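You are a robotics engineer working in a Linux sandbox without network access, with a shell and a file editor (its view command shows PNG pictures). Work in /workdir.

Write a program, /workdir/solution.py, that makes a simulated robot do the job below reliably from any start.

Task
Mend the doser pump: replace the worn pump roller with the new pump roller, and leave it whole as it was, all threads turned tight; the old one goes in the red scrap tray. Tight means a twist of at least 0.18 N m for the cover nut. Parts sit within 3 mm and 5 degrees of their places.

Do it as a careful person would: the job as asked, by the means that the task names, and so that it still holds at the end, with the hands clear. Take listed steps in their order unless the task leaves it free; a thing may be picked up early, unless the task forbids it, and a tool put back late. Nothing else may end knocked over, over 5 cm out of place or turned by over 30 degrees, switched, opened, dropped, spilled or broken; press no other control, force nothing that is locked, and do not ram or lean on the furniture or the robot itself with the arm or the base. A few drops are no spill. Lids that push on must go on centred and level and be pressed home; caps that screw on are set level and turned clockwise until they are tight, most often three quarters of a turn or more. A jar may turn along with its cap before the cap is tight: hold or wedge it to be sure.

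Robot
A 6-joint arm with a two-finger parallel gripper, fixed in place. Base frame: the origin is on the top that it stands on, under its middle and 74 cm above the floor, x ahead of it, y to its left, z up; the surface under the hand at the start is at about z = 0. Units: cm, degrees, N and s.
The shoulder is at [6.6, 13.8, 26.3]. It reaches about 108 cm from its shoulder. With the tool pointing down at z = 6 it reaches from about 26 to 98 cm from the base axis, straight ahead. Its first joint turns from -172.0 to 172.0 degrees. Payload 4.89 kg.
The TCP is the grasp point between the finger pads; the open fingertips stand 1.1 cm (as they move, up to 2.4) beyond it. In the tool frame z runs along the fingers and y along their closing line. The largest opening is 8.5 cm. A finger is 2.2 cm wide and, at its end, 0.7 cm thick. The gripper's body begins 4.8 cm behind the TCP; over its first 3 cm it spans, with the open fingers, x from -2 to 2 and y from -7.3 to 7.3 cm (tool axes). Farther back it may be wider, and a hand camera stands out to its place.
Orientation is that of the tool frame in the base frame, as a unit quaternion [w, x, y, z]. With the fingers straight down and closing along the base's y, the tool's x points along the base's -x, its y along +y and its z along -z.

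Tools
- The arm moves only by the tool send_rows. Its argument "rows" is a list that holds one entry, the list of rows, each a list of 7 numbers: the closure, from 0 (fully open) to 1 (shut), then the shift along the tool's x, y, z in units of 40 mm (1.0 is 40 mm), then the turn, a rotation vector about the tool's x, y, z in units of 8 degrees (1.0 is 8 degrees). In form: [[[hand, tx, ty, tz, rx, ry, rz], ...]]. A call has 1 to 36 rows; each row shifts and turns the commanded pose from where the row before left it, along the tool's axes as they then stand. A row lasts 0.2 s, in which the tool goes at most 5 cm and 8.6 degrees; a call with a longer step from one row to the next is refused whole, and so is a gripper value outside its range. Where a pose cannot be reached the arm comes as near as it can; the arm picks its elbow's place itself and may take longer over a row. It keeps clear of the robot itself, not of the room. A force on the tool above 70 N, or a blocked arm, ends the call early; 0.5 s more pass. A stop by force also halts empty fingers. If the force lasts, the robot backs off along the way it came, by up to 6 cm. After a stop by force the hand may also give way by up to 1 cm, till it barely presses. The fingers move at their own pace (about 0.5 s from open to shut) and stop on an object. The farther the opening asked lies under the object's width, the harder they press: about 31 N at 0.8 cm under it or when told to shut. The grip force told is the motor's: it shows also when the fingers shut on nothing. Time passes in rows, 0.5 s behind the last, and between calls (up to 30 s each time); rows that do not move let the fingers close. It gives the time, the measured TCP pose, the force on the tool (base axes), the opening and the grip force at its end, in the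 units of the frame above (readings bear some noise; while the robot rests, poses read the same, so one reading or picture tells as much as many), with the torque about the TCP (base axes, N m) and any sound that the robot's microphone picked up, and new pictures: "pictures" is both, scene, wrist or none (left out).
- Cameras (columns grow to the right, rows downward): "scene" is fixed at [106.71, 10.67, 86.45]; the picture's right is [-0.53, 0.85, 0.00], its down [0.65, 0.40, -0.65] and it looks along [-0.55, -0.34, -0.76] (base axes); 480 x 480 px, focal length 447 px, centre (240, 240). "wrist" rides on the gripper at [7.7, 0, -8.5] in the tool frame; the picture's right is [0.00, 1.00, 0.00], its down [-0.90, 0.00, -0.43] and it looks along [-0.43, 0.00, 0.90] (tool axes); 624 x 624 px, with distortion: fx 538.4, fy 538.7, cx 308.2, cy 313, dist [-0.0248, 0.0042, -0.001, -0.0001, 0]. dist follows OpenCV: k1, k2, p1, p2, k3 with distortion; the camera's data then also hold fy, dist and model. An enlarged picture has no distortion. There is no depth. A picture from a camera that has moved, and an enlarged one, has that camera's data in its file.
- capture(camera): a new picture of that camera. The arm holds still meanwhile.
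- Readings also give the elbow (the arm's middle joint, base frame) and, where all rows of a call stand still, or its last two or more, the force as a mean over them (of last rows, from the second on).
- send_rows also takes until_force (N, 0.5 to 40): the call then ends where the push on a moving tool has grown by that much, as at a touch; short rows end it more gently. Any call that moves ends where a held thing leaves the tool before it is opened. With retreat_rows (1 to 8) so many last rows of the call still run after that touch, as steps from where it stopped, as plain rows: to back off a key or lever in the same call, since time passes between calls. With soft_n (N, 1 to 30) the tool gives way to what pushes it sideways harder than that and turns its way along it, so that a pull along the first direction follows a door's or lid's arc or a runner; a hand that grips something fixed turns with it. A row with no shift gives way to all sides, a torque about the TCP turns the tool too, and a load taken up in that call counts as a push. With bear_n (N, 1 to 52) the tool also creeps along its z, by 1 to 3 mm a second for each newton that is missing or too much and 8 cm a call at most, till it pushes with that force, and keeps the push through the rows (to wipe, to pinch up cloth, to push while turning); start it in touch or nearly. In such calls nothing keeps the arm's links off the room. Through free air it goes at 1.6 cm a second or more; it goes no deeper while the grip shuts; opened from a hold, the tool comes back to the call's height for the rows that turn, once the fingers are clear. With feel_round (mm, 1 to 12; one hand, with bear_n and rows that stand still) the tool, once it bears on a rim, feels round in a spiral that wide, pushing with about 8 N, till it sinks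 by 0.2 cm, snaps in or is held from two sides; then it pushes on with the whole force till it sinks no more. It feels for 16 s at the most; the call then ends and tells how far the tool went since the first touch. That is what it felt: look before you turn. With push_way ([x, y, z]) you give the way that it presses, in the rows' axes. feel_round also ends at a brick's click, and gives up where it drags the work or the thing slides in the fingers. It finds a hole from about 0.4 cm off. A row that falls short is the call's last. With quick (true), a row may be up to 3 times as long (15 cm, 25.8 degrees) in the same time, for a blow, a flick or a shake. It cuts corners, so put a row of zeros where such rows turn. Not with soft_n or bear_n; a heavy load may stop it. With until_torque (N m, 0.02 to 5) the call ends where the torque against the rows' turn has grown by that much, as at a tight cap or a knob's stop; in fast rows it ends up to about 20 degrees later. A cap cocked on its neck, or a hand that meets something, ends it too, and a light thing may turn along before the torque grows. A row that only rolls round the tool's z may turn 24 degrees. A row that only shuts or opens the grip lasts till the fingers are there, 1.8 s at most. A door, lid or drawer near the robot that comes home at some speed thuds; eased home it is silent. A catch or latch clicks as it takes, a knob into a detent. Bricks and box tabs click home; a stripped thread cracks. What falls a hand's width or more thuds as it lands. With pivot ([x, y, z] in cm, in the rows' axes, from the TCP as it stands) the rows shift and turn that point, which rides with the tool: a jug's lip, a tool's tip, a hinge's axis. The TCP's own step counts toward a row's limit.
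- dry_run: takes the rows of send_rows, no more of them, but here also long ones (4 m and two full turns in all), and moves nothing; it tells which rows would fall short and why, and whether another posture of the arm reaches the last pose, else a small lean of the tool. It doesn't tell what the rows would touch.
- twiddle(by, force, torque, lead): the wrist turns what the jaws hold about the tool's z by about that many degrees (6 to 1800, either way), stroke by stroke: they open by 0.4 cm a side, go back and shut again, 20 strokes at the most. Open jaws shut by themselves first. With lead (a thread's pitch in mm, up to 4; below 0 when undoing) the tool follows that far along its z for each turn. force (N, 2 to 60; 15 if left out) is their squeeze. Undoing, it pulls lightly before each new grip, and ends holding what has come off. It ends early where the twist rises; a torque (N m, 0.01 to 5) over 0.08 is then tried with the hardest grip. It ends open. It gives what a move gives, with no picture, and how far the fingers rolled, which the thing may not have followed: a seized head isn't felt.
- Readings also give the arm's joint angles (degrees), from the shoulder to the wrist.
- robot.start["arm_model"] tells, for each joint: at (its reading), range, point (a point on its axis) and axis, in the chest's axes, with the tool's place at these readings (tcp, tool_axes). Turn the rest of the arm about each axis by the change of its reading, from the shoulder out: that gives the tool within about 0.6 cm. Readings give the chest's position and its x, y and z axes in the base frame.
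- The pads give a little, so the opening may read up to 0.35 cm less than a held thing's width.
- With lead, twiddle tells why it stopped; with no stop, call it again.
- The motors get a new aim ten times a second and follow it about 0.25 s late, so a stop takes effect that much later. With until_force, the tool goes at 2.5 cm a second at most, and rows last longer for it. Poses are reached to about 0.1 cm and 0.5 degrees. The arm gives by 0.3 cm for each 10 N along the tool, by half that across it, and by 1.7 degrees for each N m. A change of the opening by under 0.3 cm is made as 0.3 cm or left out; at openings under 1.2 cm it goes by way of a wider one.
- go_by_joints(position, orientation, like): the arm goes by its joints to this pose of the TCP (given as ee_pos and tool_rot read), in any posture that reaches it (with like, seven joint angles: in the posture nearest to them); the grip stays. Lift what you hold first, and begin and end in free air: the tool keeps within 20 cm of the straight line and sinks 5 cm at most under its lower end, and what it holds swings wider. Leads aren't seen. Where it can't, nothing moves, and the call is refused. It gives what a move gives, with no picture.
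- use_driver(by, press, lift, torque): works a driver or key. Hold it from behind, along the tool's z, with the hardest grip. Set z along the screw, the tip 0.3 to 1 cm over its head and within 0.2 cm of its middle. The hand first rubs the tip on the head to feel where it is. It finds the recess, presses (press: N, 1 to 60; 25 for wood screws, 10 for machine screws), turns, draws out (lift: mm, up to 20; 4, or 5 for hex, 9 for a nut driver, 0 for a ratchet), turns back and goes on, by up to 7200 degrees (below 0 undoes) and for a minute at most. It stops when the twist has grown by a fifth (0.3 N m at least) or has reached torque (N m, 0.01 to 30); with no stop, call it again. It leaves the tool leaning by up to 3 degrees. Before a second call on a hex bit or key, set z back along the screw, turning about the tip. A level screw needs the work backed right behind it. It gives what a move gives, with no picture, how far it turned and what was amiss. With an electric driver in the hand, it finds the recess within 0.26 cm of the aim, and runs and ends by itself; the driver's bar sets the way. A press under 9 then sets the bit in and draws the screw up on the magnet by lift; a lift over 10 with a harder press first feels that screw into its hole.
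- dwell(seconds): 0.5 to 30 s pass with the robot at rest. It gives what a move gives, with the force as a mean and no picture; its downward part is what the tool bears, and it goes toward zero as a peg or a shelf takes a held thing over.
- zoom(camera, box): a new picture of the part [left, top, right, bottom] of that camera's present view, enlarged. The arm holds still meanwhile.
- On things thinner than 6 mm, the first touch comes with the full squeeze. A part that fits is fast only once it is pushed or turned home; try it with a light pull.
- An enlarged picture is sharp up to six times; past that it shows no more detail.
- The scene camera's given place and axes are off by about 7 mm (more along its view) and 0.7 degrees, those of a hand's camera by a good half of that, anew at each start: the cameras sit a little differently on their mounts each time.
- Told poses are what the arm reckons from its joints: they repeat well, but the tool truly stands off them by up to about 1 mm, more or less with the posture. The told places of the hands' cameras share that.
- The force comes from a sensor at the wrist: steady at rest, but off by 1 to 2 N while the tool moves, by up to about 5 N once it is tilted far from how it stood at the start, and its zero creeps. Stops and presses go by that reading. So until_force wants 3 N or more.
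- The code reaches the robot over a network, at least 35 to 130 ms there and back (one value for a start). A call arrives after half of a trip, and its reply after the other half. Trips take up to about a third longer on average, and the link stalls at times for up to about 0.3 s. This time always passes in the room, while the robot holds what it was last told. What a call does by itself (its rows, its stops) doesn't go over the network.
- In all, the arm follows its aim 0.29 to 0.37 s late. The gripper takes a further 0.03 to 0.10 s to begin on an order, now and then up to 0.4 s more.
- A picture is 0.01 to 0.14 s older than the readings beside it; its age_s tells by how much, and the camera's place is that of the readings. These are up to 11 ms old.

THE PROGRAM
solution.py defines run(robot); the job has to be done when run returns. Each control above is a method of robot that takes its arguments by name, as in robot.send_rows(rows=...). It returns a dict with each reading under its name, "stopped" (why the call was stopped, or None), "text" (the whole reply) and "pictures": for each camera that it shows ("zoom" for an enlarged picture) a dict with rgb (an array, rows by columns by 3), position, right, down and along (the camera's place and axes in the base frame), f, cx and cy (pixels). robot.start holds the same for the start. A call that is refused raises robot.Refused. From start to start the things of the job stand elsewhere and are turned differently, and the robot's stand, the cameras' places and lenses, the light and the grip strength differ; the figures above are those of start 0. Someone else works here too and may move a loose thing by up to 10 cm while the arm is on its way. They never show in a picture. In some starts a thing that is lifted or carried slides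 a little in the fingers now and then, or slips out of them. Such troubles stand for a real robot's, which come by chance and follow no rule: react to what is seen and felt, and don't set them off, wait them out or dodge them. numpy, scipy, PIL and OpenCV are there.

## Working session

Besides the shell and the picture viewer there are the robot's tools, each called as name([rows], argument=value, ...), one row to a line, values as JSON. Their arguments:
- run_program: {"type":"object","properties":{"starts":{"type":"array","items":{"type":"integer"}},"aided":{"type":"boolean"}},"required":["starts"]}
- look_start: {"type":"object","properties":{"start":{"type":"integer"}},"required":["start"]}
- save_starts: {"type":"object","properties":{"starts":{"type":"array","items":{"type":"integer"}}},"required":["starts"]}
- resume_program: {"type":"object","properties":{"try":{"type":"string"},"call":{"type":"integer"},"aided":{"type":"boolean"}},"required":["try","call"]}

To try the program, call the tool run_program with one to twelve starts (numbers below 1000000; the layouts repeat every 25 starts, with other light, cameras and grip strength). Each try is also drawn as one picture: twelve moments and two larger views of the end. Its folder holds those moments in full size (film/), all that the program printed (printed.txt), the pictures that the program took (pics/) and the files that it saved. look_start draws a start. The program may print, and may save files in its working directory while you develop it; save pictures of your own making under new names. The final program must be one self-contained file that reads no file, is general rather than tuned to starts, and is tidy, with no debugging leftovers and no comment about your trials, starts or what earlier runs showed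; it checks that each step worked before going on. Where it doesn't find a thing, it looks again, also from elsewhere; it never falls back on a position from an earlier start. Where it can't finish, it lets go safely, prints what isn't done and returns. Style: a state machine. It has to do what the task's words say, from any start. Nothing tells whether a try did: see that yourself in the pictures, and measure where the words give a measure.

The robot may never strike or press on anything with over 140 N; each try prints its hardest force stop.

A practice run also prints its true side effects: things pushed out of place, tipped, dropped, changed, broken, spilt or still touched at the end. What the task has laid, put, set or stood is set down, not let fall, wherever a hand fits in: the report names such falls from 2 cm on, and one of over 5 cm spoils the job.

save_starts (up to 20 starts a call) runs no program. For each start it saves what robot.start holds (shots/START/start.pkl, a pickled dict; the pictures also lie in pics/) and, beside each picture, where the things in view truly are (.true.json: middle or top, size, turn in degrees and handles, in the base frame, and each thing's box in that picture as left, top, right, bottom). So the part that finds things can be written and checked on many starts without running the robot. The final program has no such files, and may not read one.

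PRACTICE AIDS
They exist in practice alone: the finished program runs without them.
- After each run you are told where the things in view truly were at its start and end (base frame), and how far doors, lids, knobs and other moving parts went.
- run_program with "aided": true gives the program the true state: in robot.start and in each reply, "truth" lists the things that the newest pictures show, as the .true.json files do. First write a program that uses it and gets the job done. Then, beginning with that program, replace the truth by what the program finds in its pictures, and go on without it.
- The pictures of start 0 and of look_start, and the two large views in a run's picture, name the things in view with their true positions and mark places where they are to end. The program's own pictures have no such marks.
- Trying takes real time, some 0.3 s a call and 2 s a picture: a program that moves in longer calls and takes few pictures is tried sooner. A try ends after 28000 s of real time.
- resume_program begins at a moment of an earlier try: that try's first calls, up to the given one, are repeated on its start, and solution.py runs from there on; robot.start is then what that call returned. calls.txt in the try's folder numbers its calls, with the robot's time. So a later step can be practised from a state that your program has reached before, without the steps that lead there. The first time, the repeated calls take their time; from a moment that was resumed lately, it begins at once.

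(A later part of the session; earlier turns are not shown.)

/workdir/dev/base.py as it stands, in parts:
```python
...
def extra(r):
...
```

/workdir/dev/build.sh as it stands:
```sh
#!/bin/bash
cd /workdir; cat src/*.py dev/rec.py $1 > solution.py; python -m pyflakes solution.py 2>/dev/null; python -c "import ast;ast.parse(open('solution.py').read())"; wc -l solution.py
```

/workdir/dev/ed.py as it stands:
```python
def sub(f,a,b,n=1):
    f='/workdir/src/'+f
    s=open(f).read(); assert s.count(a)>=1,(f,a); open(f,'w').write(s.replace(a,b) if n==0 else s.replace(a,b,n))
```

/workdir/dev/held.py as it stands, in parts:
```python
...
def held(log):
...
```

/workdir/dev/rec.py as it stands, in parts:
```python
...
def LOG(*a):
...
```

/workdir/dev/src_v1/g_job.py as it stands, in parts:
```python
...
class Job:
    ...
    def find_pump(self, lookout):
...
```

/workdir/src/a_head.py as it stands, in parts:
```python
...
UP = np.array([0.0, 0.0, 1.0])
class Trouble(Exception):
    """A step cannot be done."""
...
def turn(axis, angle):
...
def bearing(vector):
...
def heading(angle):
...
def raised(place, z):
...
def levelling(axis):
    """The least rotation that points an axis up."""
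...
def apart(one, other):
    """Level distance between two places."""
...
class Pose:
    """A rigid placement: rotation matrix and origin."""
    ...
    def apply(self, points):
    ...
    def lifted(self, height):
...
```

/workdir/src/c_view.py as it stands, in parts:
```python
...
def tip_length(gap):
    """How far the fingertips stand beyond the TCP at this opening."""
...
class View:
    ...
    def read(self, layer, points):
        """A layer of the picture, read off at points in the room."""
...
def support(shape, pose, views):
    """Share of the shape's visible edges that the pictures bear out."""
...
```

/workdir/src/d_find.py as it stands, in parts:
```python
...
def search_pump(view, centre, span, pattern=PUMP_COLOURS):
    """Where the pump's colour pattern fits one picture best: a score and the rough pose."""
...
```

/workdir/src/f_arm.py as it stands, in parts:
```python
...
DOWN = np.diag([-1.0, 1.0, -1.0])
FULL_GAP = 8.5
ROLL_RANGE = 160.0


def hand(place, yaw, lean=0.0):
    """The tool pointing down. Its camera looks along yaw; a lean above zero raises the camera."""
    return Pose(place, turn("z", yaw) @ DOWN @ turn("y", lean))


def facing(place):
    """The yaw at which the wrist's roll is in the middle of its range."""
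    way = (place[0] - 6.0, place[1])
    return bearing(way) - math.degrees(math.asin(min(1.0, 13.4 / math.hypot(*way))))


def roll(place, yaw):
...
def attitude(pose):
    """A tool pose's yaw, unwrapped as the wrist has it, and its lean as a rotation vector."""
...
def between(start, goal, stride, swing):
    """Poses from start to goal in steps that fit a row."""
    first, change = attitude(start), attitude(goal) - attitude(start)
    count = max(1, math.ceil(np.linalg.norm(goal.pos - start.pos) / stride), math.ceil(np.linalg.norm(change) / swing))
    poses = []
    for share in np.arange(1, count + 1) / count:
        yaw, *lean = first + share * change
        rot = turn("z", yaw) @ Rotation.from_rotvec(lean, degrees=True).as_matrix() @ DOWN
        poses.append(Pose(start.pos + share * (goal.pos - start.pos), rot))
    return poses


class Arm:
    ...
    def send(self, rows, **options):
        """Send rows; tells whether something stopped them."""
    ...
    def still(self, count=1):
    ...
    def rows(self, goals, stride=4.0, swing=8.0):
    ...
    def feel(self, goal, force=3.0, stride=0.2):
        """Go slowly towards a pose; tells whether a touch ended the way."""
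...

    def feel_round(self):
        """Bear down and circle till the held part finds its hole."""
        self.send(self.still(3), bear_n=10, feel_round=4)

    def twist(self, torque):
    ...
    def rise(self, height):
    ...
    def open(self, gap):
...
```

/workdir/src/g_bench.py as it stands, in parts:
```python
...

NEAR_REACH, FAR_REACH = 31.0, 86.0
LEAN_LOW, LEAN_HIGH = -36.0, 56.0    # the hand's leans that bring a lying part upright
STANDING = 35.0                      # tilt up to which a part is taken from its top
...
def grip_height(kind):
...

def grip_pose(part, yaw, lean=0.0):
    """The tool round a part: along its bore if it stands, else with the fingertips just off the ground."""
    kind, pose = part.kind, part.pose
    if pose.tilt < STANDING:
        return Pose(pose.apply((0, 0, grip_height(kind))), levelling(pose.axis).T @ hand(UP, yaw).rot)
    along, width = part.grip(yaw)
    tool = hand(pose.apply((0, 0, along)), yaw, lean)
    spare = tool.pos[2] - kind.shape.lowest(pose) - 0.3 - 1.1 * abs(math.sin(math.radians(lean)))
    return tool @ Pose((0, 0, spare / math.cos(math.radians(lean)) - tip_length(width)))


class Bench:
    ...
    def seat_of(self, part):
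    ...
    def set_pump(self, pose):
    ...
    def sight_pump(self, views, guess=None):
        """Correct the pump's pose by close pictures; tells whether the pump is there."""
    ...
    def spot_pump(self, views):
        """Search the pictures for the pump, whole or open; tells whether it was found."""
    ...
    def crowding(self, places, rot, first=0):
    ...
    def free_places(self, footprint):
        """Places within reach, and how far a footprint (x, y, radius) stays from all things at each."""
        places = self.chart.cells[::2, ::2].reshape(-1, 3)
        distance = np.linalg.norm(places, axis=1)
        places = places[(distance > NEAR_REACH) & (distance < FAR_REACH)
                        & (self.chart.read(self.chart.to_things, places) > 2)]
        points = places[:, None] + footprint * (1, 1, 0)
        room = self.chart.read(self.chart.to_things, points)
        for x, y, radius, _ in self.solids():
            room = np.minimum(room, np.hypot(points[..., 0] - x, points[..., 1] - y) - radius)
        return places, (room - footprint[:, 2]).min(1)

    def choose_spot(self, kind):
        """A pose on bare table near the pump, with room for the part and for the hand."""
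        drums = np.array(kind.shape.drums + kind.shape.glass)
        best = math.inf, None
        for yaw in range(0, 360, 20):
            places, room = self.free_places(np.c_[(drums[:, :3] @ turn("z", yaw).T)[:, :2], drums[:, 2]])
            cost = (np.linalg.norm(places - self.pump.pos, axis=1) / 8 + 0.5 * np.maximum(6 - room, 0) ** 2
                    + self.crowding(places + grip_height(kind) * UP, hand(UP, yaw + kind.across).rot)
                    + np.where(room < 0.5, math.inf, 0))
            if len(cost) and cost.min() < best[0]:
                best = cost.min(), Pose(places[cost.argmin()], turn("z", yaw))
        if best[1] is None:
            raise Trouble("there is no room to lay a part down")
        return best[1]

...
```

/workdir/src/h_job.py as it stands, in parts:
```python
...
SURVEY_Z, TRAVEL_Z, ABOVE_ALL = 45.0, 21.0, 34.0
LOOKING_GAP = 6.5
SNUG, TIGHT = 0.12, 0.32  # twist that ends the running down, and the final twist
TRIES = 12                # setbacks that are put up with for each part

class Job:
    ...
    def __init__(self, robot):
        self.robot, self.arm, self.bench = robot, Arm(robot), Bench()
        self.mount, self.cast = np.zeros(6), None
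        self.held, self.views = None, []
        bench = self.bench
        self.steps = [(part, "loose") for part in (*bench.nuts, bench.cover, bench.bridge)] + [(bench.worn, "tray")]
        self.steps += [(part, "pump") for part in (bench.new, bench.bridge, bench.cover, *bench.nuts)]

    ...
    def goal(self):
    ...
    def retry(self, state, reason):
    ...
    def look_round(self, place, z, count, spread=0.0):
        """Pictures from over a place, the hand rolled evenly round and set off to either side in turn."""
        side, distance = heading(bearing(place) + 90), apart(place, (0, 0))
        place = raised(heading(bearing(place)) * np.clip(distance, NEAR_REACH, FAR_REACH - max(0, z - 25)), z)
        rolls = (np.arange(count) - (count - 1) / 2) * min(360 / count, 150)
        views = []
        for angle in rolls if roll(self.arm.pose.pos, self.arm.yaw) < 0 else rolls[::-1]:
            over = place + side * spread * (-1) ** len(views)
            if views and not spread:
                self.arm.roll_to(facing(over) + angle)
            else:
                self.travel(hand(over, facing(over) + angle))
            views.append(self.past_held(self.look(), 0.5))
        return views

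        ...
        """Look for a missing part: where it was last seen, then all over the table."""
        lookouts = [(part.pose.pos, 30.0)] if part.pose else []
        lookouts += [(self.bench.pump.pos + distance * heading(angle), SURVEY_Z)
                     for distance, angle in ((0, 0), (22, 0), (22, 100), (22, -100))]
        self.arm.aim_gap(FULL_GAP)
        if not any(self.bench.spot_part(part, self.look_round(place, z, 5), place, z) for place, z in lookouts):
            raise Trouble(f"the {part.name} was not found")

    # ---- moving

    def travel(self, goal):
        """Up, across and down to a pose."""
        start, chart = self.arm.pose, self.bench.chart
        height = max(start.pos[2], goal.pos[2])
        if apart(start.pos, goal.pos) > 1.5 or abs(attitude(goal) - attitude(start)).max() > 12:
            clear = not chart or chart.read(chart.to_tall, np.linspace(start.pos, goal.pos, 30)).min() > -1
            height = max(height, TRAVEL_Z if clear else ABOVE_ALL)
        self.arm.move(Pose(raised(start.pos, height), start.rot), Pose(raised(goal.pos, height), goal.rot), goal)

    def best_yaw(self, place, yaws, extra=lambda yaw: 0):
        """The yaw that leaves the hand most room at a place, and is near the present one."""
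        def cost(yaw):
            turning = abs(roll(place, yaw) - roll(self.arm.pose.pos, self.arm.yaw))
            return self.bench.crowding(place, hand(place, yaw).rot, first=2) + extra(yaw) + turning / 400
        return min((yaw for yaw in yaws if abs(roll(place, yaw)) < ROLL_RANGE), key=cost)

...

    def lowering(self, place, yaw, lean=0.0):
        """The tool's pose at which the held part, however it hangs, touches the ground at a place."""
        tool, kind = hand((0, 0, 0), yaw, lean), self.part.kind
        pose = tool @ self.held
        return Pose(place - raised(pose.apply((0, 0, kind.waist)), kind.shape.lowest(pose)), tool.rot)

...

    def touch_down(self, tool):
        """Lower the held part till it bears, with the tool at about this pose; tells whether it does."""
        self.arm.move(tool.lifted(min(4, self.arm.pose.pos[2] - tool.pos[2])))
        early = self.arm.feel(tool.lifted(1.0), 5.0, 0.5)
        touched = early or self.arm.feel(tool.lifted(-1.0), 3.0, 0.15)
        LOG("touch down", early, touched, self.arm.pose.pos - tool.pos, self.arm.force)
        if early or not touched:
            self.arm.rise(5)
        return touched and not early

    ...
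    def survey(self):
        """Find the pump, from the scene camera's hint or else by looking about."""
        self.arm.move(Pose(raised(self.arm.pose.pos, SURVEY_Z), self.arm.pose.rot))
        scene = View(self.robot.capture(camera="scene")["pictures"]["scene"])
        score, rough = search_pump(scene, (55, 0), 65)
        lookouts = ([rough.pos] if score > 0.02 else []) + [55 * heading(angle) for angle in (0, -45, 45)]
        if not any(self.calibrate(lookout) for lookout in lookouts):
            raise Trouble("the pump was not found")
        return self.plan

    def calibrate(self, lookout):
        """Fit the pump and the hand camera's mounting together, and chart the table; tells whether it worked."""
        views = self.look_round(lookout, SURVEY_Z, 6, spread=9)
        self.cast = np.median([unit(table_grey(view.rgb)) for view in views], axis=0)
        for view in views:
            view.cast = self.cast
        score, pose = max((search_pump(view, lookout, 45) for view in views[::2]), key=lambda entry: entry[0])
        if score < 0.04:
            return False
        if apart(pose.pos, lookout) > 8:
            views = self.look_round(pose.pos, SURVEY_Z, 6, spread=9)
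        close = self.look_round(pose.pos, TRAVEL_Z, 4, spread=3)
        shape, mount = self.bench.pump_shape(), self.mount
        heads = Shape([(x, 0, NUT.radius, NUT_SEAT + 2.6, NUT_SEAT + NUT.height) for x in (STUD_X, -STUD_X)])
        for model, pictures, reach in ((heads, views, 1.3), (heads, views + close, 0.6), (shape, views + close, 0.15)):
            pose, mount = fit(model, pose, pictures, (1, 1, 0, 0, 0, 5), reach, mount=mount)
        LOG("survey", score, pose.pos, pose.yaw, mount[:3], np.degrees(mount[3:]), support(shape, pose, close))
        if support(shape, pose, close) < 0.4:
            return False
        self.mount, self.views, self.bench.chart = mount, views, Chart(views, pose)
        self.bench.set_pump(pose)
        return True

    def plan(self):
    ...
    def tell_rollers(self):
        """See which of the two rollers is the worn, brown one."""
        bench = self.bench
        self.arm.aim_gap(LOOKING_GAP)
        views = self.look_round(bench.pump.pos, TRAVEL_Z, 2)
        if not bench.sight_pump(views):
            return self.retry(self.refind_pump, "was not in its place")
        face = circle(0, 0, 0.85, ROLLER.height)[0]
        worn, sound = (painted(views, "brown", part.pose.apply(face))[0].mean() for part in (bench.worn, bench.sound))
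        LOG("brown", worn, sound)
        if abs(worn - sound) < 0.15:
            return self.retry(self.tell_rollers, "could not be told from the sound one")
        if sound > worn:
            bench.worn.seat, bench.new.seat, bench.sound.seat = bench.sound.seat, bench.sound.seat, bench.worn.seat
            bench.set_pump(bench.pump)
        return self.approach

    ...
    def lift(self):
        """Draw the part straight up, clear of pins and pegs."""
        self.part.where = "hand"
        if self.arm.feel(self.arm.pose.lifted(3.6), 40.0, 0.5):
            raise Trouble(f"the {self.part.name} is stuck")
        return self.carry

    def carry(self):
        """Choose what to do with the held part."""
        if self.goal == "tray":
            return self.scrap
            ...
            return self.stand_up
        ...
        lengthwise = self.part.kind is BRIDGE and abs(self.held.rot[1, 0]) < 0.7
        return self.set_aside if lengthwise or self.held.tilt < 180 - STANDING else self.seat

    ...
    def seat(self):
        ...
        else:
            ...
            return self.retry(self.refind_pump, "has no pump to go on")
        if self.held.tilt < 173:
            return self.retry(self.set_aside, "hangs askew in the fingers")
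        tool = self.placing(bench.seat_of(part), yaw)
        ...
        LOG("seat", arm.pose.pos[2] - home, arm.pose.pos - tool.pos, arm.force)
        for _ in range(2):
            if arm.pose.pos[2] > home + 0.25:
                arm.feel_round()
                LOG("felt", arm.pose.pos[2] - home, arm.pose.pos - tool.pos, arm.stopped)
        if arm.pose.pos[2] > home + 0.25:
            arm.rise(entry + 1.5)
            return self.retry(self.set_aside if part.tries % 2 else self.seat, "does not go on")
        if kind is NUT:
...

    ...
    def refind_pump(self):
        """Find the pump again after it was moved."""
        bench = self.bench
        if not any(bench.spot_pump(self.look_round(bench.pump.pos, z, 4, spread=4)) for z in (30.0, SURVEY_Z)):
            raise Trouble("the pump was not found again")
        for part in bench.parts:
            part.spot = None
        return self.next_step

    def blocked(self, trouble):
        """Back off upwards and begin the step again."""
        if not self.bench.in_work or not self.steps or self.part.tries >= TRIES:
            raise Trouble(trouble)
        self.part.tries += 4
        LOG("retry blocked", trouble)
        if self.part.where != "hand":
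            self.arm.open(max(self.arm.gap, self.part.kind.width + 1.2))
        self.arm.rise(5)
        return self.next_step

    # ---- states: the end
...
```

```bash
cd /workdir; cp -r src dev/src_v2; cat > /tmp/e.py <<'E'
exec(open('/workdir/dev/ed.py').read())
# ---- reach
sub('f_arm.py','''ROLL_RANGE = 160.0

''','''ROLL_RANGE = 160.0
BASE_AXIS = np.array([6.0, 0.0, 0.0])
NEAR_REACH, FAR_REACH = 32.0, 82.0   # from the first joint's axis, with the tool pointing down
LEFTMOST = 50.0                      # farther left, the folded arm's elbow meets the robot's stand

''')
sub('f_arm.py','''def facing(place):
    """The yaw at which the wrist's roll is in the middle of its range."""
    way = (place[0] - 6.0, place[1])
    return bearing(way) - math.degrees(math.asin(min(1.0, 13.4 / math.hypot(*way))))
''','''def polar(place):
    """Distance and bearing from the first joint's axis, and height."""
    return np.array([apart(place, BASE_AXIS), bearing(raised(place, 0) - BASE_AXIS), place[2]])


def from_polar(distance, angle, z):
    return raised(BASE_AXIS + distance * heading(angle), z)


def within_reach(place):
    """The nearest place at which the hand can look down and roll."""
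    distance, angle, z = polar(place)
    near = NEAR_REACH + (9 if angle > LEFTMOST else 0)
    return from_polar(np.clip(distance, near, FAR_REACH - max(0, z - 25)), angle, z)


def outward_lean(place):
    """The lean that the hand needs to get down to a place close to the robot."""
    return float(np.clip(2.8 * (29.7 - polar(place)[0]), 0, 27))


def facing(place):
    """The yaw at which the wrist's roll is in the middle of its range."""
    distance, angle, _ = polar(raised(place, 0))
    return angle - math.degrees(math.asin(min(1.0, 13.4 / distance)))
''')
sub('f_arm.py','''    """Poses from start to goal in steps that fit a row."""
    first, change = attitude(start), attitude(goal) - attitude(start)
    count = max(1, math.ceil(np.linalg.norm(goal.pos - start.pos) / stride), math.ceil(np.linalg.norm(change) / swing))
    poses = []
    for share in np.arange(1, count + 1) / count:
        yaw, *lean = first + share * change
        rot = turn("z", yaw) @ Rotation.from_rotvec(lean, degrees=True).as_matrix() @ DOWN
        poses.append(Pose(start.pos + share * (goal.pos - start.pos), rot))
    return poses
''','''    """Poses from start to goal, on an arc round the robot, in steps that fit a row."""
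    first, last = (np.r_[polar(pose.pos), attitude(pose)] for pose in (start, goal))
    change = last - first
    length = math.hypot(change[0], max(first[0], last[0]) * math.radians(change[1]), change[2])
    count = max(1, math.ceil(length / stride), math.ceil(np.linalg.norm(change[3:]) / swing))
    return [Pose(from_polar(distance, angle, z),
                 turn("z", yaw) @ Rotation.from_rotvec(lean, degrees=True).as_matrix() @ DOWN)
            for distance, angle, z, yaw, *lean in np.linspace(first, last, count + 1)[1:]]
''')
sub('f_arm.py','''    def feel_round(self):
        """Bear down and circle till the held part finds its hole."""
        self.send(self.still(3), bear_n=10, feel_round=4)
''','''    def settle(self):
        """Bear down, giving way to the sides, so that the held part's chamfer draws it in."""
        self.send(self.still(8), bear_n=10, soft_n=1)
        self.send(self.rows([self.pose.lifted(np.clip(0.03 * self.force[2], 0, 0.3))]) + self.still())

    def feel_round(self):
        """Bear down and circle till the held part finds its hole."""
        self.send(self.still(3), bear_n=10, feel_round=2)
''')
sub('g_bench.py','''NEAR_REACH, FAR_REACH = 31.0, 86.0
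''','')
sub('g_bench.py','''def grip_pose(part, yaw, lean=0.0):
    """The tool round a part: along its bore if it stands, else with the fingertips just off the ground."""
    kind, pose = part.kind, part.pose
    if pose.tilt < STANDING:
        return Pose(pose.apply((0, 0, grip_height(kind))), levelling(pose.axis).T @ hand(UP, yaw).rot)
''','''def grip_pose(part, yaw, lean=None):
    """The tool round a part: along its bore if it stands, else with the fingertips just off the ground."""
    kind, pose = part.kind, part.pose
    lean = outward_lean(pose.pos) if lean is None else lean
    if pose.tilt < STANDING:
        tips = Pose(pose.apply((0, 0, kind.height - kind.bite)), levelling(pose.axis).T @ hand(UP, yaw, lean).rot)
        return tips @ Pose((0, 0, -tip_length(kind.width)))
''')
sub('g_bench.py','''        distance = np.linalg.norm(places, axis=1)
        places = places[(distance > NEAR_REACH) & (distance < FAR_REACH)
                        & (self.chart.read(self.chart.to_things, places) > 2)]
''','''        places = places[self.chart.read(self.chart.to_things, places) > 2]
        way = places - BASE_AXIS
        distance, angle = np.linalg.norm(way, axis=1), np.degrees(np.arctan2(way[:, 1], way[:, 0]))
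        places = places[(distance > NEAR_REACH) & (distance < FAR_REACH) & (angle < LEFTMOST)]
''')
sub('g_bench.py','''                    + self.crowding(places + grip_height(kind) * UP, hand(UP, yaw + kind.across).rot)
''','''                    + self.crowding(places + grip_height(kind) * UP, hand(UP, yaw + kind.across).rot)
                    + 0.03 * np.maximum(NEAR_REACH + 8 - np.linalg.norm(places - BASE_AXIS, axis=1), 0) ** 2
''')
sub('h_job.py','''        side, distance = heading(bearing(place) + 90), apart(place, (0, 0))
        place = raised(heading(bearing(place)) * np.clip(distance, NEAR_REACH, FAR_REACH - max(0, z - 25)), z)
''','''        place, side = within_reach(raised(place, z)), heading(bearing(place) + 90)
''')
sub('h_job.py','''            over = place + side * spread * (-1) ** len(views)
''','''            over = within_reach(place + side * spread * (-1) ** len(views))
''')
sub('h_job.py','''            clear = not chart or chart.read(chart.to_tall, np.linspace(start.pos, goal.pos, 30)).min() > -1
''','''            way = np.array([pose.pos for pose in between(start, goal, 2.0, 360.0)])
            clear = not chart or chart.read(chart.to_tall, way).min() > -1
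''')
sub('h_job.py','''        def cost(yaw):
            turning = abs(roll(place, yaw) - roll(self.arm.pose.pos, self.arm.yaw))
            return self.bench.crowding(place, hand(place, yaw).rot, first=2) + extra(yaw) + turning / 400
''','''        lean = outward_lean(place)

        def cost(yaw):
            turning = abs(roll(place, yaw) - roll(self.arm.pose.pos, self.arm.yaw))
            astray = max(abs(roll(place, yaw)) - 35, 0) if lean else 0
            return self.bench.crowding(place, hand(place, yaw, lean).rot, first=2) + extra(yaw) + astray + turning / 400
''')
sub('h_job.py','''    def lowering(self, place, yaw, lean=0.0):
        """The tool's pose at which the held part, however it hangs, touches the ground at a place."""
        tool, kind = hand((0, 0, 0), yaw, lean), self.part.kind
''','''    def lowering(self, place, yaw, lean=None):
        """The tool's pose at which the held part, however it hangs, touches the ground at a place."""
        tool, kind = hand((0, 0, 0), yaw, outward_lean(place) if lean is None else lean), self.part.kind
''')
# ---- survey as two states
sub('h_job.py','''        score, rough = search_pump(scene, (55, 0), 65)
        lookouts = ([rough.pos] if score > 0.02 else []) + [55 * heading(angle) for angle in (0, -45, 45)]
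        if not any(self.calibrate(lookout) for lookout in lookouts):
            raise Trouble("the pump was not found")
        return self.plan

    def calibrate(self, lookout):
        """Fit the pump and the hand camera's mounting together, and chart the table; tells whether it worked."""
        views''','''        score, rough = search_pump(scene, (60, 0), 45)
        self.lookouts = ([rough.pos] if score > 0.02 else []) + [55 * heading(angle) for angle in (0, -45, 35)]
        return self.calibrate

    def calibrate(self):
        """From the next lookout, fit the pump and the hand camera's mounting together, and chart the table."""
        if not self.lookouts:
            raise Trouble("the pump was not found")
        lookout = self.lookouts.pop(0)
        views''')
sub('h_job.py','''        if score < 0.04:
            return False
''','''        if score < 0.04:
            return self.calibrate
''')
sub('h_job.py','''        if support(shape, pose, close) < 0.4:
            return False
''','''        if support(shape, pose, close) < 0.4:
            return self.calibrate
''')
sub('h_job.py','''        self.bench.set_pump(pose)
        return True
''','''        self.bench.set_pump(pose)
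        return self.plan
''')
sub('h_job.py','''        """Find the pump, from the scene camera's hint or else by looking about."""''','''        """Choose where to look for the pump: first at the scene camera's hint, then all over."""''')
sub('h_job.py','''        self.held, self.views = None, []
''','''        self.held, self.views, self.lookouts = None, [], []
''')
# ---- seating
sub('h_job.py','''        for _ in range(2):
            if arm.pose.pos[2] > home + 0.25:
                arm.feel_round()
                LOG("felt", arm.pose.pos[2] - home, arm.pose.pos - tool.pos, arm.stopped)
        if arm.pose.pos[2] > home + 0.25:
            arm.rise(entry + 1.5)
            return''','''        for coax in (arm.settle, arm.feel_round, arm.feel_round):
            if arm.pose.pos[2] > home + 0.25:
                coax()
                LOG("felt", coax.__name__, arm.pose.pos[2] - home, arm.pose.pos - tool.pos, arm.force, arm.stopped)
        if arm.pose.pos[2] > home + 0.25:
            self.draw_up(tool.pos[2] + entry + 1.5 - arm.pose.pos[2])
            return''')
sub('h_job.py','''        self.part.where = "hand"
        if self.arm.feel(self.arm.pose.lifted(3.6), 40.0, 0.5):
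            raise Trouble(f"the {self.part.name} is stuck")
        return self.carry
''','''        self.part.where = "hand"
        self.draw_up(3.6)
        return self.carry
''')
sub('h_job.py','''    def touch_down(self, tool):''','''    def draw_up(self, height):
        """Raise the held part slowly, so that it does not bind on a pin."""
        if self.arm.feel(self.arm.pose.lifted(height), 40.0, 0.5):
            raise Trouble(f"the {self.part.name} is stuck")

    def touch_down(self, tool):''')
sub('h_job.py','''        return self.set_aside if lengthwise or self.held.tilt < 180 - STANDING else self.seat''','''        return self.set_aside if lengthwise or self.held.tilt < 180 - ASKEW else self.seat''')
sub('h_job.py','''        if self.held.tilt < 173:
            return self.retry(self.set_aside, "hangs askew in the fingers")''','''        if self.held.tilt < 180 - ASKEW:
            return self.retry(self.carry, "hangs askew in the fingers")''')
sub('h_job.py','''LOOKING_GAP = 6.5
''','''LOOKING_GAP = 6.5
ASKEW = 7.0               # tilt in the fingers up to which a part is put on the pump
''')
sub('h_job.py','''            bench.sight_pump(views)
            seat = bench.seat_of(part)
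''','''            if not bench.sight_pump(views):
                self.find_pump()
                views = self.look_round(bench.seat_of(part).pos, TRAVEL_Z, 2)
            seat = bench.seat_of(part)
''')
sub('h_job.py','''        """Find the pump again after it was moved."""
        bench = self.bench
        if not any(bench.spot_pump(self.look_round(bench.pump.pos, z, 4, spread=4)) for z in (30.0, SURVEY_Z)):
            raise Trouble("the pump was not found again")
        for part in bench.parts:
            part.spot = None
        return self.next_step
''','''        self.find_pump()
        return self.next_step
''')
sub('h_job.py','''    # ---- moving
''','''    def find_pump(self):
        """Find the pump again after it was moved; the spots chosen round it no longer hold."""
        bench = self.bench
        if not any(bench.spot_pump(self.look_round(bench.pump.pos, z, 4, spread=4)) for z in (30.0, SURVEY_Z)):
            raise Trouble("the pump was not found again")
        for part in bench.parts:
            part.spot = None

    # ---- moving
''')
sub('h_job.py','''        """Back off upwards and begin the step again."""
        if not self.bench.in_work or not self.steps or self.part.tries >= TRIES:
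            raise Trouble(trouble)
        self.part.tries += 4
        LOG("retry blocked", trouble)
        if self.part.where != "hand":
            self.arm.open(max(self.arm.gap, self.part.kind.width + 1.2))
        self.arm.rise(5)
        return self.next_step
''','''        """Back off upwards and begin the step again, keeping off that place."""
        part, arm = self.steps and self.part, self.arm
        if not part or part.tries >= TRIES:
            raise Trouble(trouble)
        part.tries += 3
        LOG("retry blocked", trouble)
        if part.where == "hand":
            self.bench.shunned.append((*arm.pose.pos[:2], part.kind.radius, 5.0))
        else:
            part.balked += (arm.yaw,)
            arm.open(max(arm.gap, part.kind.width + 1.2))
        arm.rise(5)
        return self.next_step if self.bench.in_work else self.plan if self.bench.pump else self.survey
''')
E
python /tmp/e.py && dev/build.sh
```

```text
1630 solution.py
```

run_program(starts=[6,9,10,11,33,53,31,34,35,36,27,29], aided=true)

```text
start 6: the program ran to its end; ended at 893 s after 391 calls; force stops 0; side effects: none; picture: runs/015_start6/film.png
truly, at the start (base frame, cm): doser pump middle [44.6, -5.0, 4.8], turned -82.0 degrees; pump roller middle [35.3, 13.3, 2.0], turned 95.0 degrees; pump roller middle [48.0, -4.5, 7.4], turned -82.0 degrees; rotor bridge middle [45.6, -4.9, 9.7], turned -82.0 degrees; pump cover middle [45.6, -4.9, 9.4], turned -82.0 degrees; cover nut middle [44.6, 1.9, 9.6], turned -82.0 degrees; cover nut middle [46.5, -11.6, 9.6], turned -82.0 degrees; worn pump roller middle [43.1, -5.2, 7.4], turned -82.0 degrees; doser scrap tray top [61.3, -32.2, 0.4], turned 142.0 degrees; doser pump leaflet middle [52.3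, 24.1, 13.3], turned -46.0 degrees; amber cup middle [75.3, -8.8, 4.6], turned 131.0 degrees
truly, at the end (base frame, cm): doser pump middle [44.4, -5.0, 4.8], turned -82.0 degrees; pump roller middle [43.0, -5.2, 7.4], turned -48.0 degrees; pump roller middle [47.9, -4.5, 7.4], turned -82.0 degrees; rotor bridge middle [45.4, -4.8, 9.7], turned -82.0 degrees; pump cover middle [45.5, -4.8, 9.4], turned -82.0 degrees; cover nut middle [44.4, 1.9, 9.6], turned 128.0 degrees; cover nut middle [46.4, -11.6, 9.6], turned -11.0 degrees; worn pump roller middle [61.3, -32.1, 1.6], turned 105.0 degrees; doser scrap tray top [61.3, -32.2, 0.4], turned 142.0 degrees; doser pump leaflet middle [52.3, 24.1, 13.3], turned -46.0 degrees; amber cup middle [75.3, -8.8, 4.6], turned 131.0 degrees; yellow parts board middle [24.7, 13.1, 1.1], turned -34.0 degrees
The pump is mended.
real 1673 retries 0

start 9: the program ran to its end; ended at 828 s after 391 calls; force stops 0; side effects: none; picture: runs/015_start9/film.png
truly, at the start (base frame, cm): doser pump middle [40.8, -15.1, 4.8], turned -79.0 degrees; pump roller middle [48.7, -1.8, 1.2], turned 21.0 degrees; pump roller middle [44.3, -14.5, 7.4], turned -79.0 degrees; rotor bridge middle [41.8, -15.0, 9.7], turned -79.0 degrees; pump cover middle [41.8, -15.0, 9.4], turned -79.0 degrees; cover nut middle [40.5, -8.3, 9.6], turned -79.0 degrees; cover nut middle [43.1, -21.6, 9.6], turned -79.0 degrees; worn pump roller middle [39.4, -15.4, 7.4], turned -79.0 degrees; doser scrap tray top [62.1, -30.4, 0.4], turned -46.0 degrees
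truly, at the end (base frame, cm): doser pump middle [40.6, -15.1, 4.8], turned -79.0 degrees; pump roller middle [39.1, -15.4, 7.4], turned -56.0 degrees; pump roller middle [44.0, -14.4, 7.4], turned -79.0 degrees; rotor bridge middle [41.5, -14.9, 9.7], turned -79.0 degrees; pump cover middle [41.6, -14.9, 9.4], turned -79.0 degrees; cover nut middle [40.2, -8.2, 9.6], turned -175.0 degrees; cover nut middle [42.9, -21.5, 9.6], turned -22.0 degrees; worn pump roller middle [62.1, -30.3, 1.6], turned 165.0 degrees; doser scrap tray top [62.1, -30.4, 0.4], turned -46.0 degrees; red scrap tray middle [62.1, -30.4, 1.5], turned -46.0 degrees; amber cup middle [71.8, -5.3, 4.6], turned 131.0 degrees
The pump is mended.
real 1565 retries 0

start 10: the program ran to its end; ended at 841 s after 393 calls; force stops 0; side effects: none; picture: runs/015_start10/film.png
truly, at the start (base frame, cm): doser pump middle [53.6, -5.1, 4.8], turned -180.0 degrees; pump roller middle [71.4, -30.8, 2.0], turned -151.0 degrees; pump roller middle [53.6, -8.6, 7.4], turned -180.0 degrees; rotor bridge middle [53.6, -6.1, 9.7], turned -180.0 degrees; pump cover middle [53.6, -6.1, 9.4], turned -180.0 degrees; cover nut middle [60.4, -6.1, 9.6], turned -180.0 degrees; cover nut middle [46.8, -6.2, 9.6], turned -180.0 degrees; worn pump roller middle [53.6, -3.6, 7.4], turned -180.0 degrees; doser scrap tray top [29.3, -23.3, 0.4], turned -148.0 degrees; yellow parts board middle [81.0, -23.1, 1.1], turned 153.0 degrees
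truly, at the end (base frame, cm): doser pump middle [53.5, -5.1, 4.8], turned -180.0 degrees; pump roller middle [53.5, -3.6, 7.4], turned -46.0 degrees; pump roller middle [53.5, -8.6, 7.4], turned -180.0 degrees; rotor bridge middle [53.5, -6.1, 9.7], turned -180.0 degrees; pump cover middle [53.5, -6.1, 9.4], turned -180.0 degrees; cover nut middle [60.3, -6.1, 9.6], turned 91.0 degrees; cover nut middle [46.7, -6.1, 9.6], turned -81.0 degrees; worn pump roller middle [29.3, -23.3, 1.6], turned -105.0 degrees; doser scrap tray top [29.3, -23.3, 0.4], turned -148.0 degrees; red scrap tray middle [29.3, -23.3, 1.5], turned -148.0 degrees
The pump is mended.
real 1508 retries 0

start 11: the program ran to its end; ended at 862 s after 388 calls; force stops 0; side effects: none; picture: runs/015_start11/film.png
truly, at the start (base frame, cm): doser pump middle [48.4, -5.5, 4.8], turned -27.0 degrees; pump roller middle [33.5, 3.7, 1.2], turned 2.0 degrees; pump roller middle [50.0, -2.4, 7.4], turned -27.0 degrees; rotor bridge middle [48.9, -4.6, 9.7], turned -27.0 degrees; pump cover middle [48.9, -4.6, 9.4], turned -27.0 degrees; cover nut middle [42.8, -1.5, 9.6], turned -27.0 degrees; cover nut middle [54.9, -7.7, 9.6], turned -27.0 degrees; worn pump roller middle [47.8, -6.8, 7.4], turned -27.0 degrees; doser scrap tray top [57.9, -30.5, 0.4], turned -73.0 degrees; red scrap tray middle [57.9, -30.5, 1.5], turned -73.0 degrees
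truly, at the end (base frame, cm): doser pump middle [48.4, -5.5, 4.8], turned -27.0 degrees; pump roller middle [47.6, -6.9, 7.4], turned 66.0 degrees; pump roller middle [50.0, -2.4, 7.4], turned -27.0 degrees; rotor bridge middle [48.8, -4.6, 9.7], turned -27.0 degrees; pump cover middle [48.9, -4.6, 9.4], turned -27.0 degrees; cover nut middle [42.8, -1.5, 9.6], turned -103.0 degrees; cover nut middle [54.9, -7.7, 9.6], turned -41.0 degrees; worn pump roller middle [58.1, -30.5, 1.6], turned 165.0 degrees; doser scrap tray top [57.9, -30.5, 0.4], turned -73.0 degrees; amber cup middle [71.8, -5.3, 4.6], turned 131.0 degrees; doser pump leaflet middle [48.9, 25.2, 13.3], turned -45.0 degrees; red scrap tray middle [57.9, -30.5, 1.5], turned -73.0 degrees
The pump is mended.
real 1577 retries 0

start 33: the program ran to its end; ended at 902 s after 418 calls; force stops 0; side effects: none; picture: runs/015_start33/film.png
truly, at the start (base frame, cm): doser pump middle [44.6, -10.5, 4.8], turned -83.0 degrees; pump roller middle [48.1, -10.1, 7.4], turned -83.0 degrees; rotor bridge middle [45.6, -10.4, 9.7], turned -83.0 degrees; pump cover middle [45.6, -10.4, 9.4], turned -83.0 degrees; cover nut middle [44.8, -3.7, 9.6], turned -83.0 degrees; cover nut middle [46.4, -17.2, 9.6], turned -83.0 degrees; worn pump roller middle [43.1, -10.7, 7.4], turned -83.0 degrees; doser scrap tray top [63.8, -35.6, 0.4], turned -14.0 degrees; doser pump leaflet middle [54.4, 21.2, 13.3], turned -45.0 degrees; amber cup middle [75.3, -8.8, 4.6], turned 131.0 degrees
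truly, at the end (base frame, cm): doser pump middle [44.5, -10.4, 4.8], turned -84.0 degrees; pump roller middle [43.0, -10.6, 7.4], turned 29.0 degrees; pump roller middle [48.0, -10.1, 7.4], turned -84.0 degrees; rotor bridge middle [45.5, -10.3, 9.7], turned -84.0 degrees; pump cover middle [45.5, -10.3, 9.4], turned -84.0 degrees; cover nut middle [44.7, -3.6, 9.6], turned -169.0 degrees; cover nut middle [46.2, -17.1, 9.6], turned 27.0 degrees; worn pump roller middle [63.6, -35.9, 1.6], turned 165.0 degrees; doser scrap tray top [63.8, -35.6, 0.4], turned -14.0 degrees; doser pump leaflet middle [54.4, 21.2, 13.3], turned -45.0 degrees; amber cup middle [75.3, -8.8, 4.6], turned 131.0 degrees; yellow parts board middle [28.3, 8.3, 1.1], turned -39.0 degrees
The pump is mended.
real 1670 retries 1

start 53: the program ran to its end; ended at 837 s after 389 calls; force stops 0; side effects: none; picture: runs/015_start53/film.png
truly, at the start (base frame, cm): doser pump middle [37.9, 3.1, 4.8], turned -82.0 degrees; pump roller middle [25.1, 22.7, 2.0], turned -127.0 degrees; pump roller middle [41.4, 3.5, 7.4], turned -82.0 degrees; rotor bridge middle [38.9, 3.2, 9.7], turned -82.0 degrees; pump cover middle [38.9, 3.2, 9.4], turned -82.0 degrees; cover nut middle [38.0, 9.9, 9.6], turned -82.0 degrees; cover nut middle [39.8, -3.6, 9.6], turned -82.0 degrees; worn pump roller middle [36.4, 2.9, 7.4], turned -82.0 degrees; doser scrap tray top [56.0, -26.8, 0.4], turned -77.0 degrees; red scrap tray middle [56.0, -26.8, 1.5], turned -77.0 degrees; amber cup middle [68.2, -1.7, 4.6], turned 131.0 degrees; glass cloth middle [84.3, -36.1, 2.4], its own corners [[74.6, -33.8, 1.3], [86.7, -27.8, 0.1], [86.1, -37.1, 5.8], [80.9, -51.3, 0.2]], 25% lying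 open
truly, at the end (base frame, cm): doser pump middle [37.7, 3.1, 4.8], turned -82.0 degrees; pump roller middle [36.2, 2.9, 7.4], turned -149.0 degrees; pump roller middle [41.2, 3.6, 7.4], turned -82.0 degrees; rotor bridge middle [38.7, 3.2, 9.7], turned -82.0 degrees; pump cover middle [38.7, 3.2, 9.4], turned -81.0 degrees; cover nut middle [37.7, 10.0, 9.6], turned -159.0 degrees; cover nut middle [39.7, -3.5, 9.6], turned -4.0 degrees; worn pump roller middle [56.2, -27.0, 1.6], turned 165.0 degrees; doser scrap tray top [56.0, -26.8, 0.4], turned -77.0 degrees; doser pump leaflet middle [45.9, 29.4, 13.3], turned -44.0 degrees; amber cup middle [68.2, -1.7, 4.6], turned 131.0 degrees; yellow parts board middle [16.3, 18.7, 1.1], turned -50.0 degrees
The pump is mended.
real 1532 retries 0

start 31: the program ran to its end; ended at 1052 s after 456 calls; force stops 0; side effects: none; picture: runs/015_start31/film.png
truly, at the start (base frame, cm): doser pump middle [44.6, -5.0, 4.8], turned -82.0 degrees; pump roller middle [35.3, 13.3, 2.0], turned 95.0 degrees; pump roller middle [48.0, -4.5, 7.4], turned -82.0 degrees; rotor bridge middle [45.6, -4.9, 9.7], turned -82.0 degrees; pump cover middle [45.6, -4.9, 9.4], turned -82.0 degrees; cover nut middle [44.6, 1.9, 9.6], turned -82.0 degrees; cover nut middle [46.5, -11.6, 9.6], turned -82.0 degrees; worn pump roller middle [43.1, -5.2, 7.4], turned -82.0 degrees; doser scrap tray top [61.3, -32.2, 0.4], turned 142.0 degrees; doser pump leaflet middle [52.3, 24.1, 13.3], turned -46.0 degrees; amber cup middle [75.3, -8.8, 4.6], turned 131.0 degrees
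truly, at the end (base frame, cm): doser pump middle [44.4, -4.9, 4.8], turned -81.0 degrees; pump roller middle [42.9, -5.1, 7.4], turned -50.0 degrees; pump roller middle [47.9, -4.4, 7.4], turned -81.0 degrees; rotor bridge middle [45.4, -4.7, 9.7], turned -81.0 degrees; pump cover middle [45.5, -4.8, 9.4], turned -81.0 degrees; cover nut middle [46.4, -11.5, 9.6], turned -25.0 degrees; cover nut middle [44.4, 2.0, 9.6], turned -98.0 degrees; worn pump roller middle [61.3, -32.2, 1.6], turned 121.0 degrees; doser scrap tray top [61.3, -32.2, 0.4], turned 142.0 degrees; doser pump leaflet middle [52.3, 24.1, 13.3], turned -46.0 degrees; amber cup middle [75.3, -8.8, 4.6], turned 131.0 degrees; yellow parts board middle [24.7, 13.1, 1.1], turned -34.0 degrees
The pump is mended.
real 1912 retries 3

start 34: the program ran to its end; ended at 932 s after 426 calls; force stops 0; side effects: none; picture: runs/015_start34/film.png
truly, at the start (base frame, cm): doser pump middle [40.8, -15.2, 4.8], turned -79.0 degrees; pump roller middle [48.7, -1.8, 1.2], turned 21.0 degrees; pump roller middle [44.3, -14.5, 7.4], turned -79.0 degrees; rotor bridge middle [41.8, -15.0, 9.7], turned -79.0 degrees; pump cover middle [41.8, -15.0, 9.4], turned -79.0 degrees; cover nut middle [40.5, -8.3, 9.6], turned -79.0 degrees; cover nut middle [43.1, -21.7, 9.6], turned -79.0 degrees; worn pump roller middle [39.4, -15.4, 7.4], turned -79.0 degrees; doser scrap tray top [62.1, -30.4, 0.4], turned -46.0 degrees; amber cup middle [71.8, -5.3, 4.6], turned 131.0 degrees; red scrap tray middle [62.1, -30.4, 1.5], turned -46.0 degrees; doser pump leaflet middle [48.1, 26.7, 13.3], turned -41.0 degrees
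truly, at the end (base frame, cm): doser pump middle [40.7, -15.2, 4.8], turned -79.0 degrees; pump roller middle [39.2, -15.5, 7.4], turned -57.0 degrees; pump roller middle [44.1, -14.5, 7.4], turned -79.0 degrees; rotor bridge middle [41.6, -15.0, 9.7], turned -79.0 degrees; pump cover middle [41.7, -15.0, 9.4], turned -79.0 degrees; cover nut middle [40.3, -8.3, 9.6], turned 158.0 degrees; cover nut middle [43.0, -21.6, 9.6], turned 61.0 degrees; worn pump roller middle [62.0, -30.3, 1.6], turned 165.0 degrees; doser scrap tray top [62.1, -30.4, 0.4], turned -46.0 degrees; red scrap tray middle [62.1, -30.4, 1.5], turned -46.0 degrees; amber cup middle [71.8, -5.3, 4.6], turned 131.0 degrees
The pump is mended.
real 1752 retries 2

start 35: the program ran to its end; ended at 915 s after 414 calls; force stops 0; side effects: none; picture: runs/015_start35/film.png
truly, at the start (base frame, cm): doser pump middle [53.6, -5.1, 4.8], turned -180.0 degrees; pump roller middle [71.4, -30.8, 2.0], turned -151.0 degrees; pump roller middle [53.6, -8.6, 7.4], turned -180.0 degrees; rotor bridge middle [53.6, -6.1, 9.7], turned -180.0 degrees; pump cover middle [53.6, -6.1, 9.4], turned -180.0 degrees; cover nut middle [60.4, -6.1, 9.6], turned -180.0 degrees; cover nut middle [46.8, -6.2, 9.6], turned -180.0 degrees; worn pump roller middle [53.6, -3.6, 7.4], turned -180.0 degrees; doser scrap tray top [29.3, -23.3, 0.4], turned -148.0 degrees; yellow parts board middle [81.0, -23.1, 1.1], turned 153.0 degrees
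truly, at the end (base frame, cm): doser pump middle [53.5, -5.1, 4.8], turned 180.0 degrees; pump roller middle [53.5, -3.6, 7.4], turned 158.0 degrees; pump roller middle [53.5, -8.6, 7.4], turned 180.0 degrees; rotor bridge middle [53.5, -6.0, 9.7], turned 180.0 degrees; pump cover middle [53.4, -6.0, 9.4], turned -180.0 degrees; cover nut middle [60.3, -6.1, 9.6], turned 33.0 degrees; cover nut middle [46.7, -6.0, 9.6], turned -33.0 degrees; worn pump roller middle [29.2, -23.2, 1.6], turned -179.0 degrees; doser scrap tray top [29.3, -23.3, 0.4], turned -148.0 degrees; red scrap tray middle [29.3, -23.3, 1.5], turned -148.0 degrees
The pump is mended.
real 1605 retries 0

start 36: the program ran to its end; ended at 868 s after 389 calls; force stops 0; side effects: none; picture: runs/015_start36/film.png
truly, at the start (base frame, cm): doser pump middle [48.4, -5.5, 4.8], turned -27.0 degrees; pump roller middle [33.5, 3.7, 1.2], turned 2.0 degrees; pump roller middle [50.0, -2.4, 7.4], turned -27.0 degrees; rotor bridge middle [48.9, -4.6, 9.7], turned -27.0 degrees; pump cover middle [48.9, -4.6, 9.4], turned -27.0 degrees; cover nut middle [42.8, -1.5, 9.6], turned -27.0 degrees; cover nut middle [54.9, -7.7, 9.6], turned -27.0 degrees; worn pump roller middle [47.7, -6.9, 7.4], turned -27.0 degrees; doser scrap tray top [57.9, -30.5, 0.4], turned -73.0 degrees; red scrap tray middle [57.9, -30.5, 1.5], turned -73.0 degrees; amber cup middle [71.8, -5.3, 4.6], turned 131.0 degrees
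truly, at the end (base frame, cm): doser pump middle [48.4, -5.5, 4.8], turned -27.0 degrees; pump roller middle [47.7, -6.8, 7.4], turned -69.0 degrees; pump roller middle [49.9, -2.4, 7.4], turned -27.0 degrees; rotor bridge middle [48.8, -4.6, 9.7], turned -27.0 degrees; pump cover middle [48.8, -4.6, 9.4], turned -27.0 degrees; cover nut middle [42.7, -1.5, 9.6], turned -177.0 degrees; cover nut middle [54.9, -7.6, 9.6], turned 51.0 degrees; worn pump roller middle [58.2, -30.4, 1.6], turned 105.0 degrees; doser scrap tray top [57.9, -30.5, 0.4], turned -73.0 degrees; amber cup middle [71.8, -5.3, 4.6], turned 131.0 degrees; doser pump leaflet middle [48.9, 25.2, 13.3], turned -45.0 degrees; red scrap tray middle [57.9, -30.5, 1.5], turned -73.0 degrees
The pump is mended.
real 1599 retries 0

start 27: the program ran to its end; ended at 906 s after 418 calls; force stops 0; side effects: none; picture: runs/015_start27/film.png
truly, at the start (base frame, cm): doser pump middle [55.5, -31.5, 4.8], turned 178.0 degrees; pump roller middle [60.4, -3.3, 1.2], turned 141.0 degrees; pump roller middle [55.4, -35.0, 7.4], turned 178.0 degrees; rotor bridge middle [55.5, -32.5, 9.7], turned 178.0 degrees; pump cover middle [55.5, -32.5, 9.4], turned 178.0 degrees; cover nut middle [62.3, -32.8, 9.6], turned 178.0 degrees; cover nut middle [48.7, -32.3, 9.6], turned 178.0 degrees; worn pump roller middle [55.6, -30.0, 7.4], turned 178.0 degrees; doser scrap tray top [30.7, -21.2, 0.4], turned 32.0 degrees; amber cup middle [35.5, -47.0, 4.6], turned -4.0 degrees; red scrap tray middle [30.7, -21.2, 1.5], turned 32.0 degrees
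truly, at the end (base frame, cm): doser pump middle [55.6, -31.5, 4.8], turned 177.0 degrees; pump roller middle [55.7, -30.1, 7.4], turned 166.0 degrees; pump roller middle [55.4, -35.0, 7.4], turned 177.0 degrees; rotor bridge middle [55.5, -32.5, 9.7], turned 177.0 degrees; pump cover middle [55.5, -32.5, 9.4], turned 177.0 degrees; cover nut middle [62.3, -32.8, 9.6], turned 30.0 degrees; cover nut middle [48.7, -32.2, 9.6], turned -74.0 degrees; worn pump roller middle [30.8, -21.2, 1.6], turned -91.0 degrees; doser scrap tray top [30.7, -21.2, 0.4], turned 32.0 degrees; amber cup middle [35.5, -47.0, 4.6], turned -4.0 degrees; doser pump leaflet middle [76.2, -52.9, 13.3], turned -177.0 degrees; red scrap tray middle [30.7, -21.2, 1.5], turned 32.0 degrees
The pump is mended.
real 1612 retries 1

start 29: the program ran to its end; ended at 872 s after 391 calls; force stops 0; side effects: none; picture: runs/015_start29/film.png
truly, at the start (base frame, cm): doser pump middle [54.1, -14.1, 4.8], turned -101.0 degrees; pump roller middle [66.3, -27.9, 1.2], turned 81.0 degrees; pump roller middle [57.5, -14.7, 7.4], turned -101.0 degrees; rotor bridge middle [55.1, -14.2, 9.7], turned -101.0 degrees; pump cover middle [55.1, -14.2, 9.4], turned -101.0 degrees; cover nut middle [56.4, -7.6, 9.6], turned -101.0 degrees; cover nut middle [53.7, -20.9, 9.6], turned -101.0 degrees; worn pump roller middle [52.6, -13.8, 7.4], turned -101.0 degrees; doser scrap tray top [31.2, -21.9, 0.4], turned 172.0 degrees
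truly, at the end (base frame, cm): doser pump middle [54.0, -14.0, 4.8], turned -102.0 degrees; pump roller middle [52.4, -13.7, 7.4], turned 55.0 degrees; pump roller middle [57.4, -14.7, 7.4], turned -102.0 degrees; rotor bridge middle [54.9, -14.2, 9.7], turned -102.0 degrees; pump cover middle [55.0, -14.2, 9.4], turned -102.0 degrees; cover nut middle [56.3, -7.5, 9.6], turned 119.0 degrees; cover nut middle [53.6, -20.9, 9.6], turned -45.0 degrees; worn pump roller middle [31.5, -22.0, 1.6], turned 150.0 degrees; doser scrap tray top [31.2, -21.9, 0.4], turned 172.0 degrees; red scrap tray middle [31.2, -21.9, 1.5], turned 172.0 degrees; yellow parts board middle [83.3, -20.6, 1.1], turned -175.0 degrees
The pump is mended.
real 1626 retries 0
```

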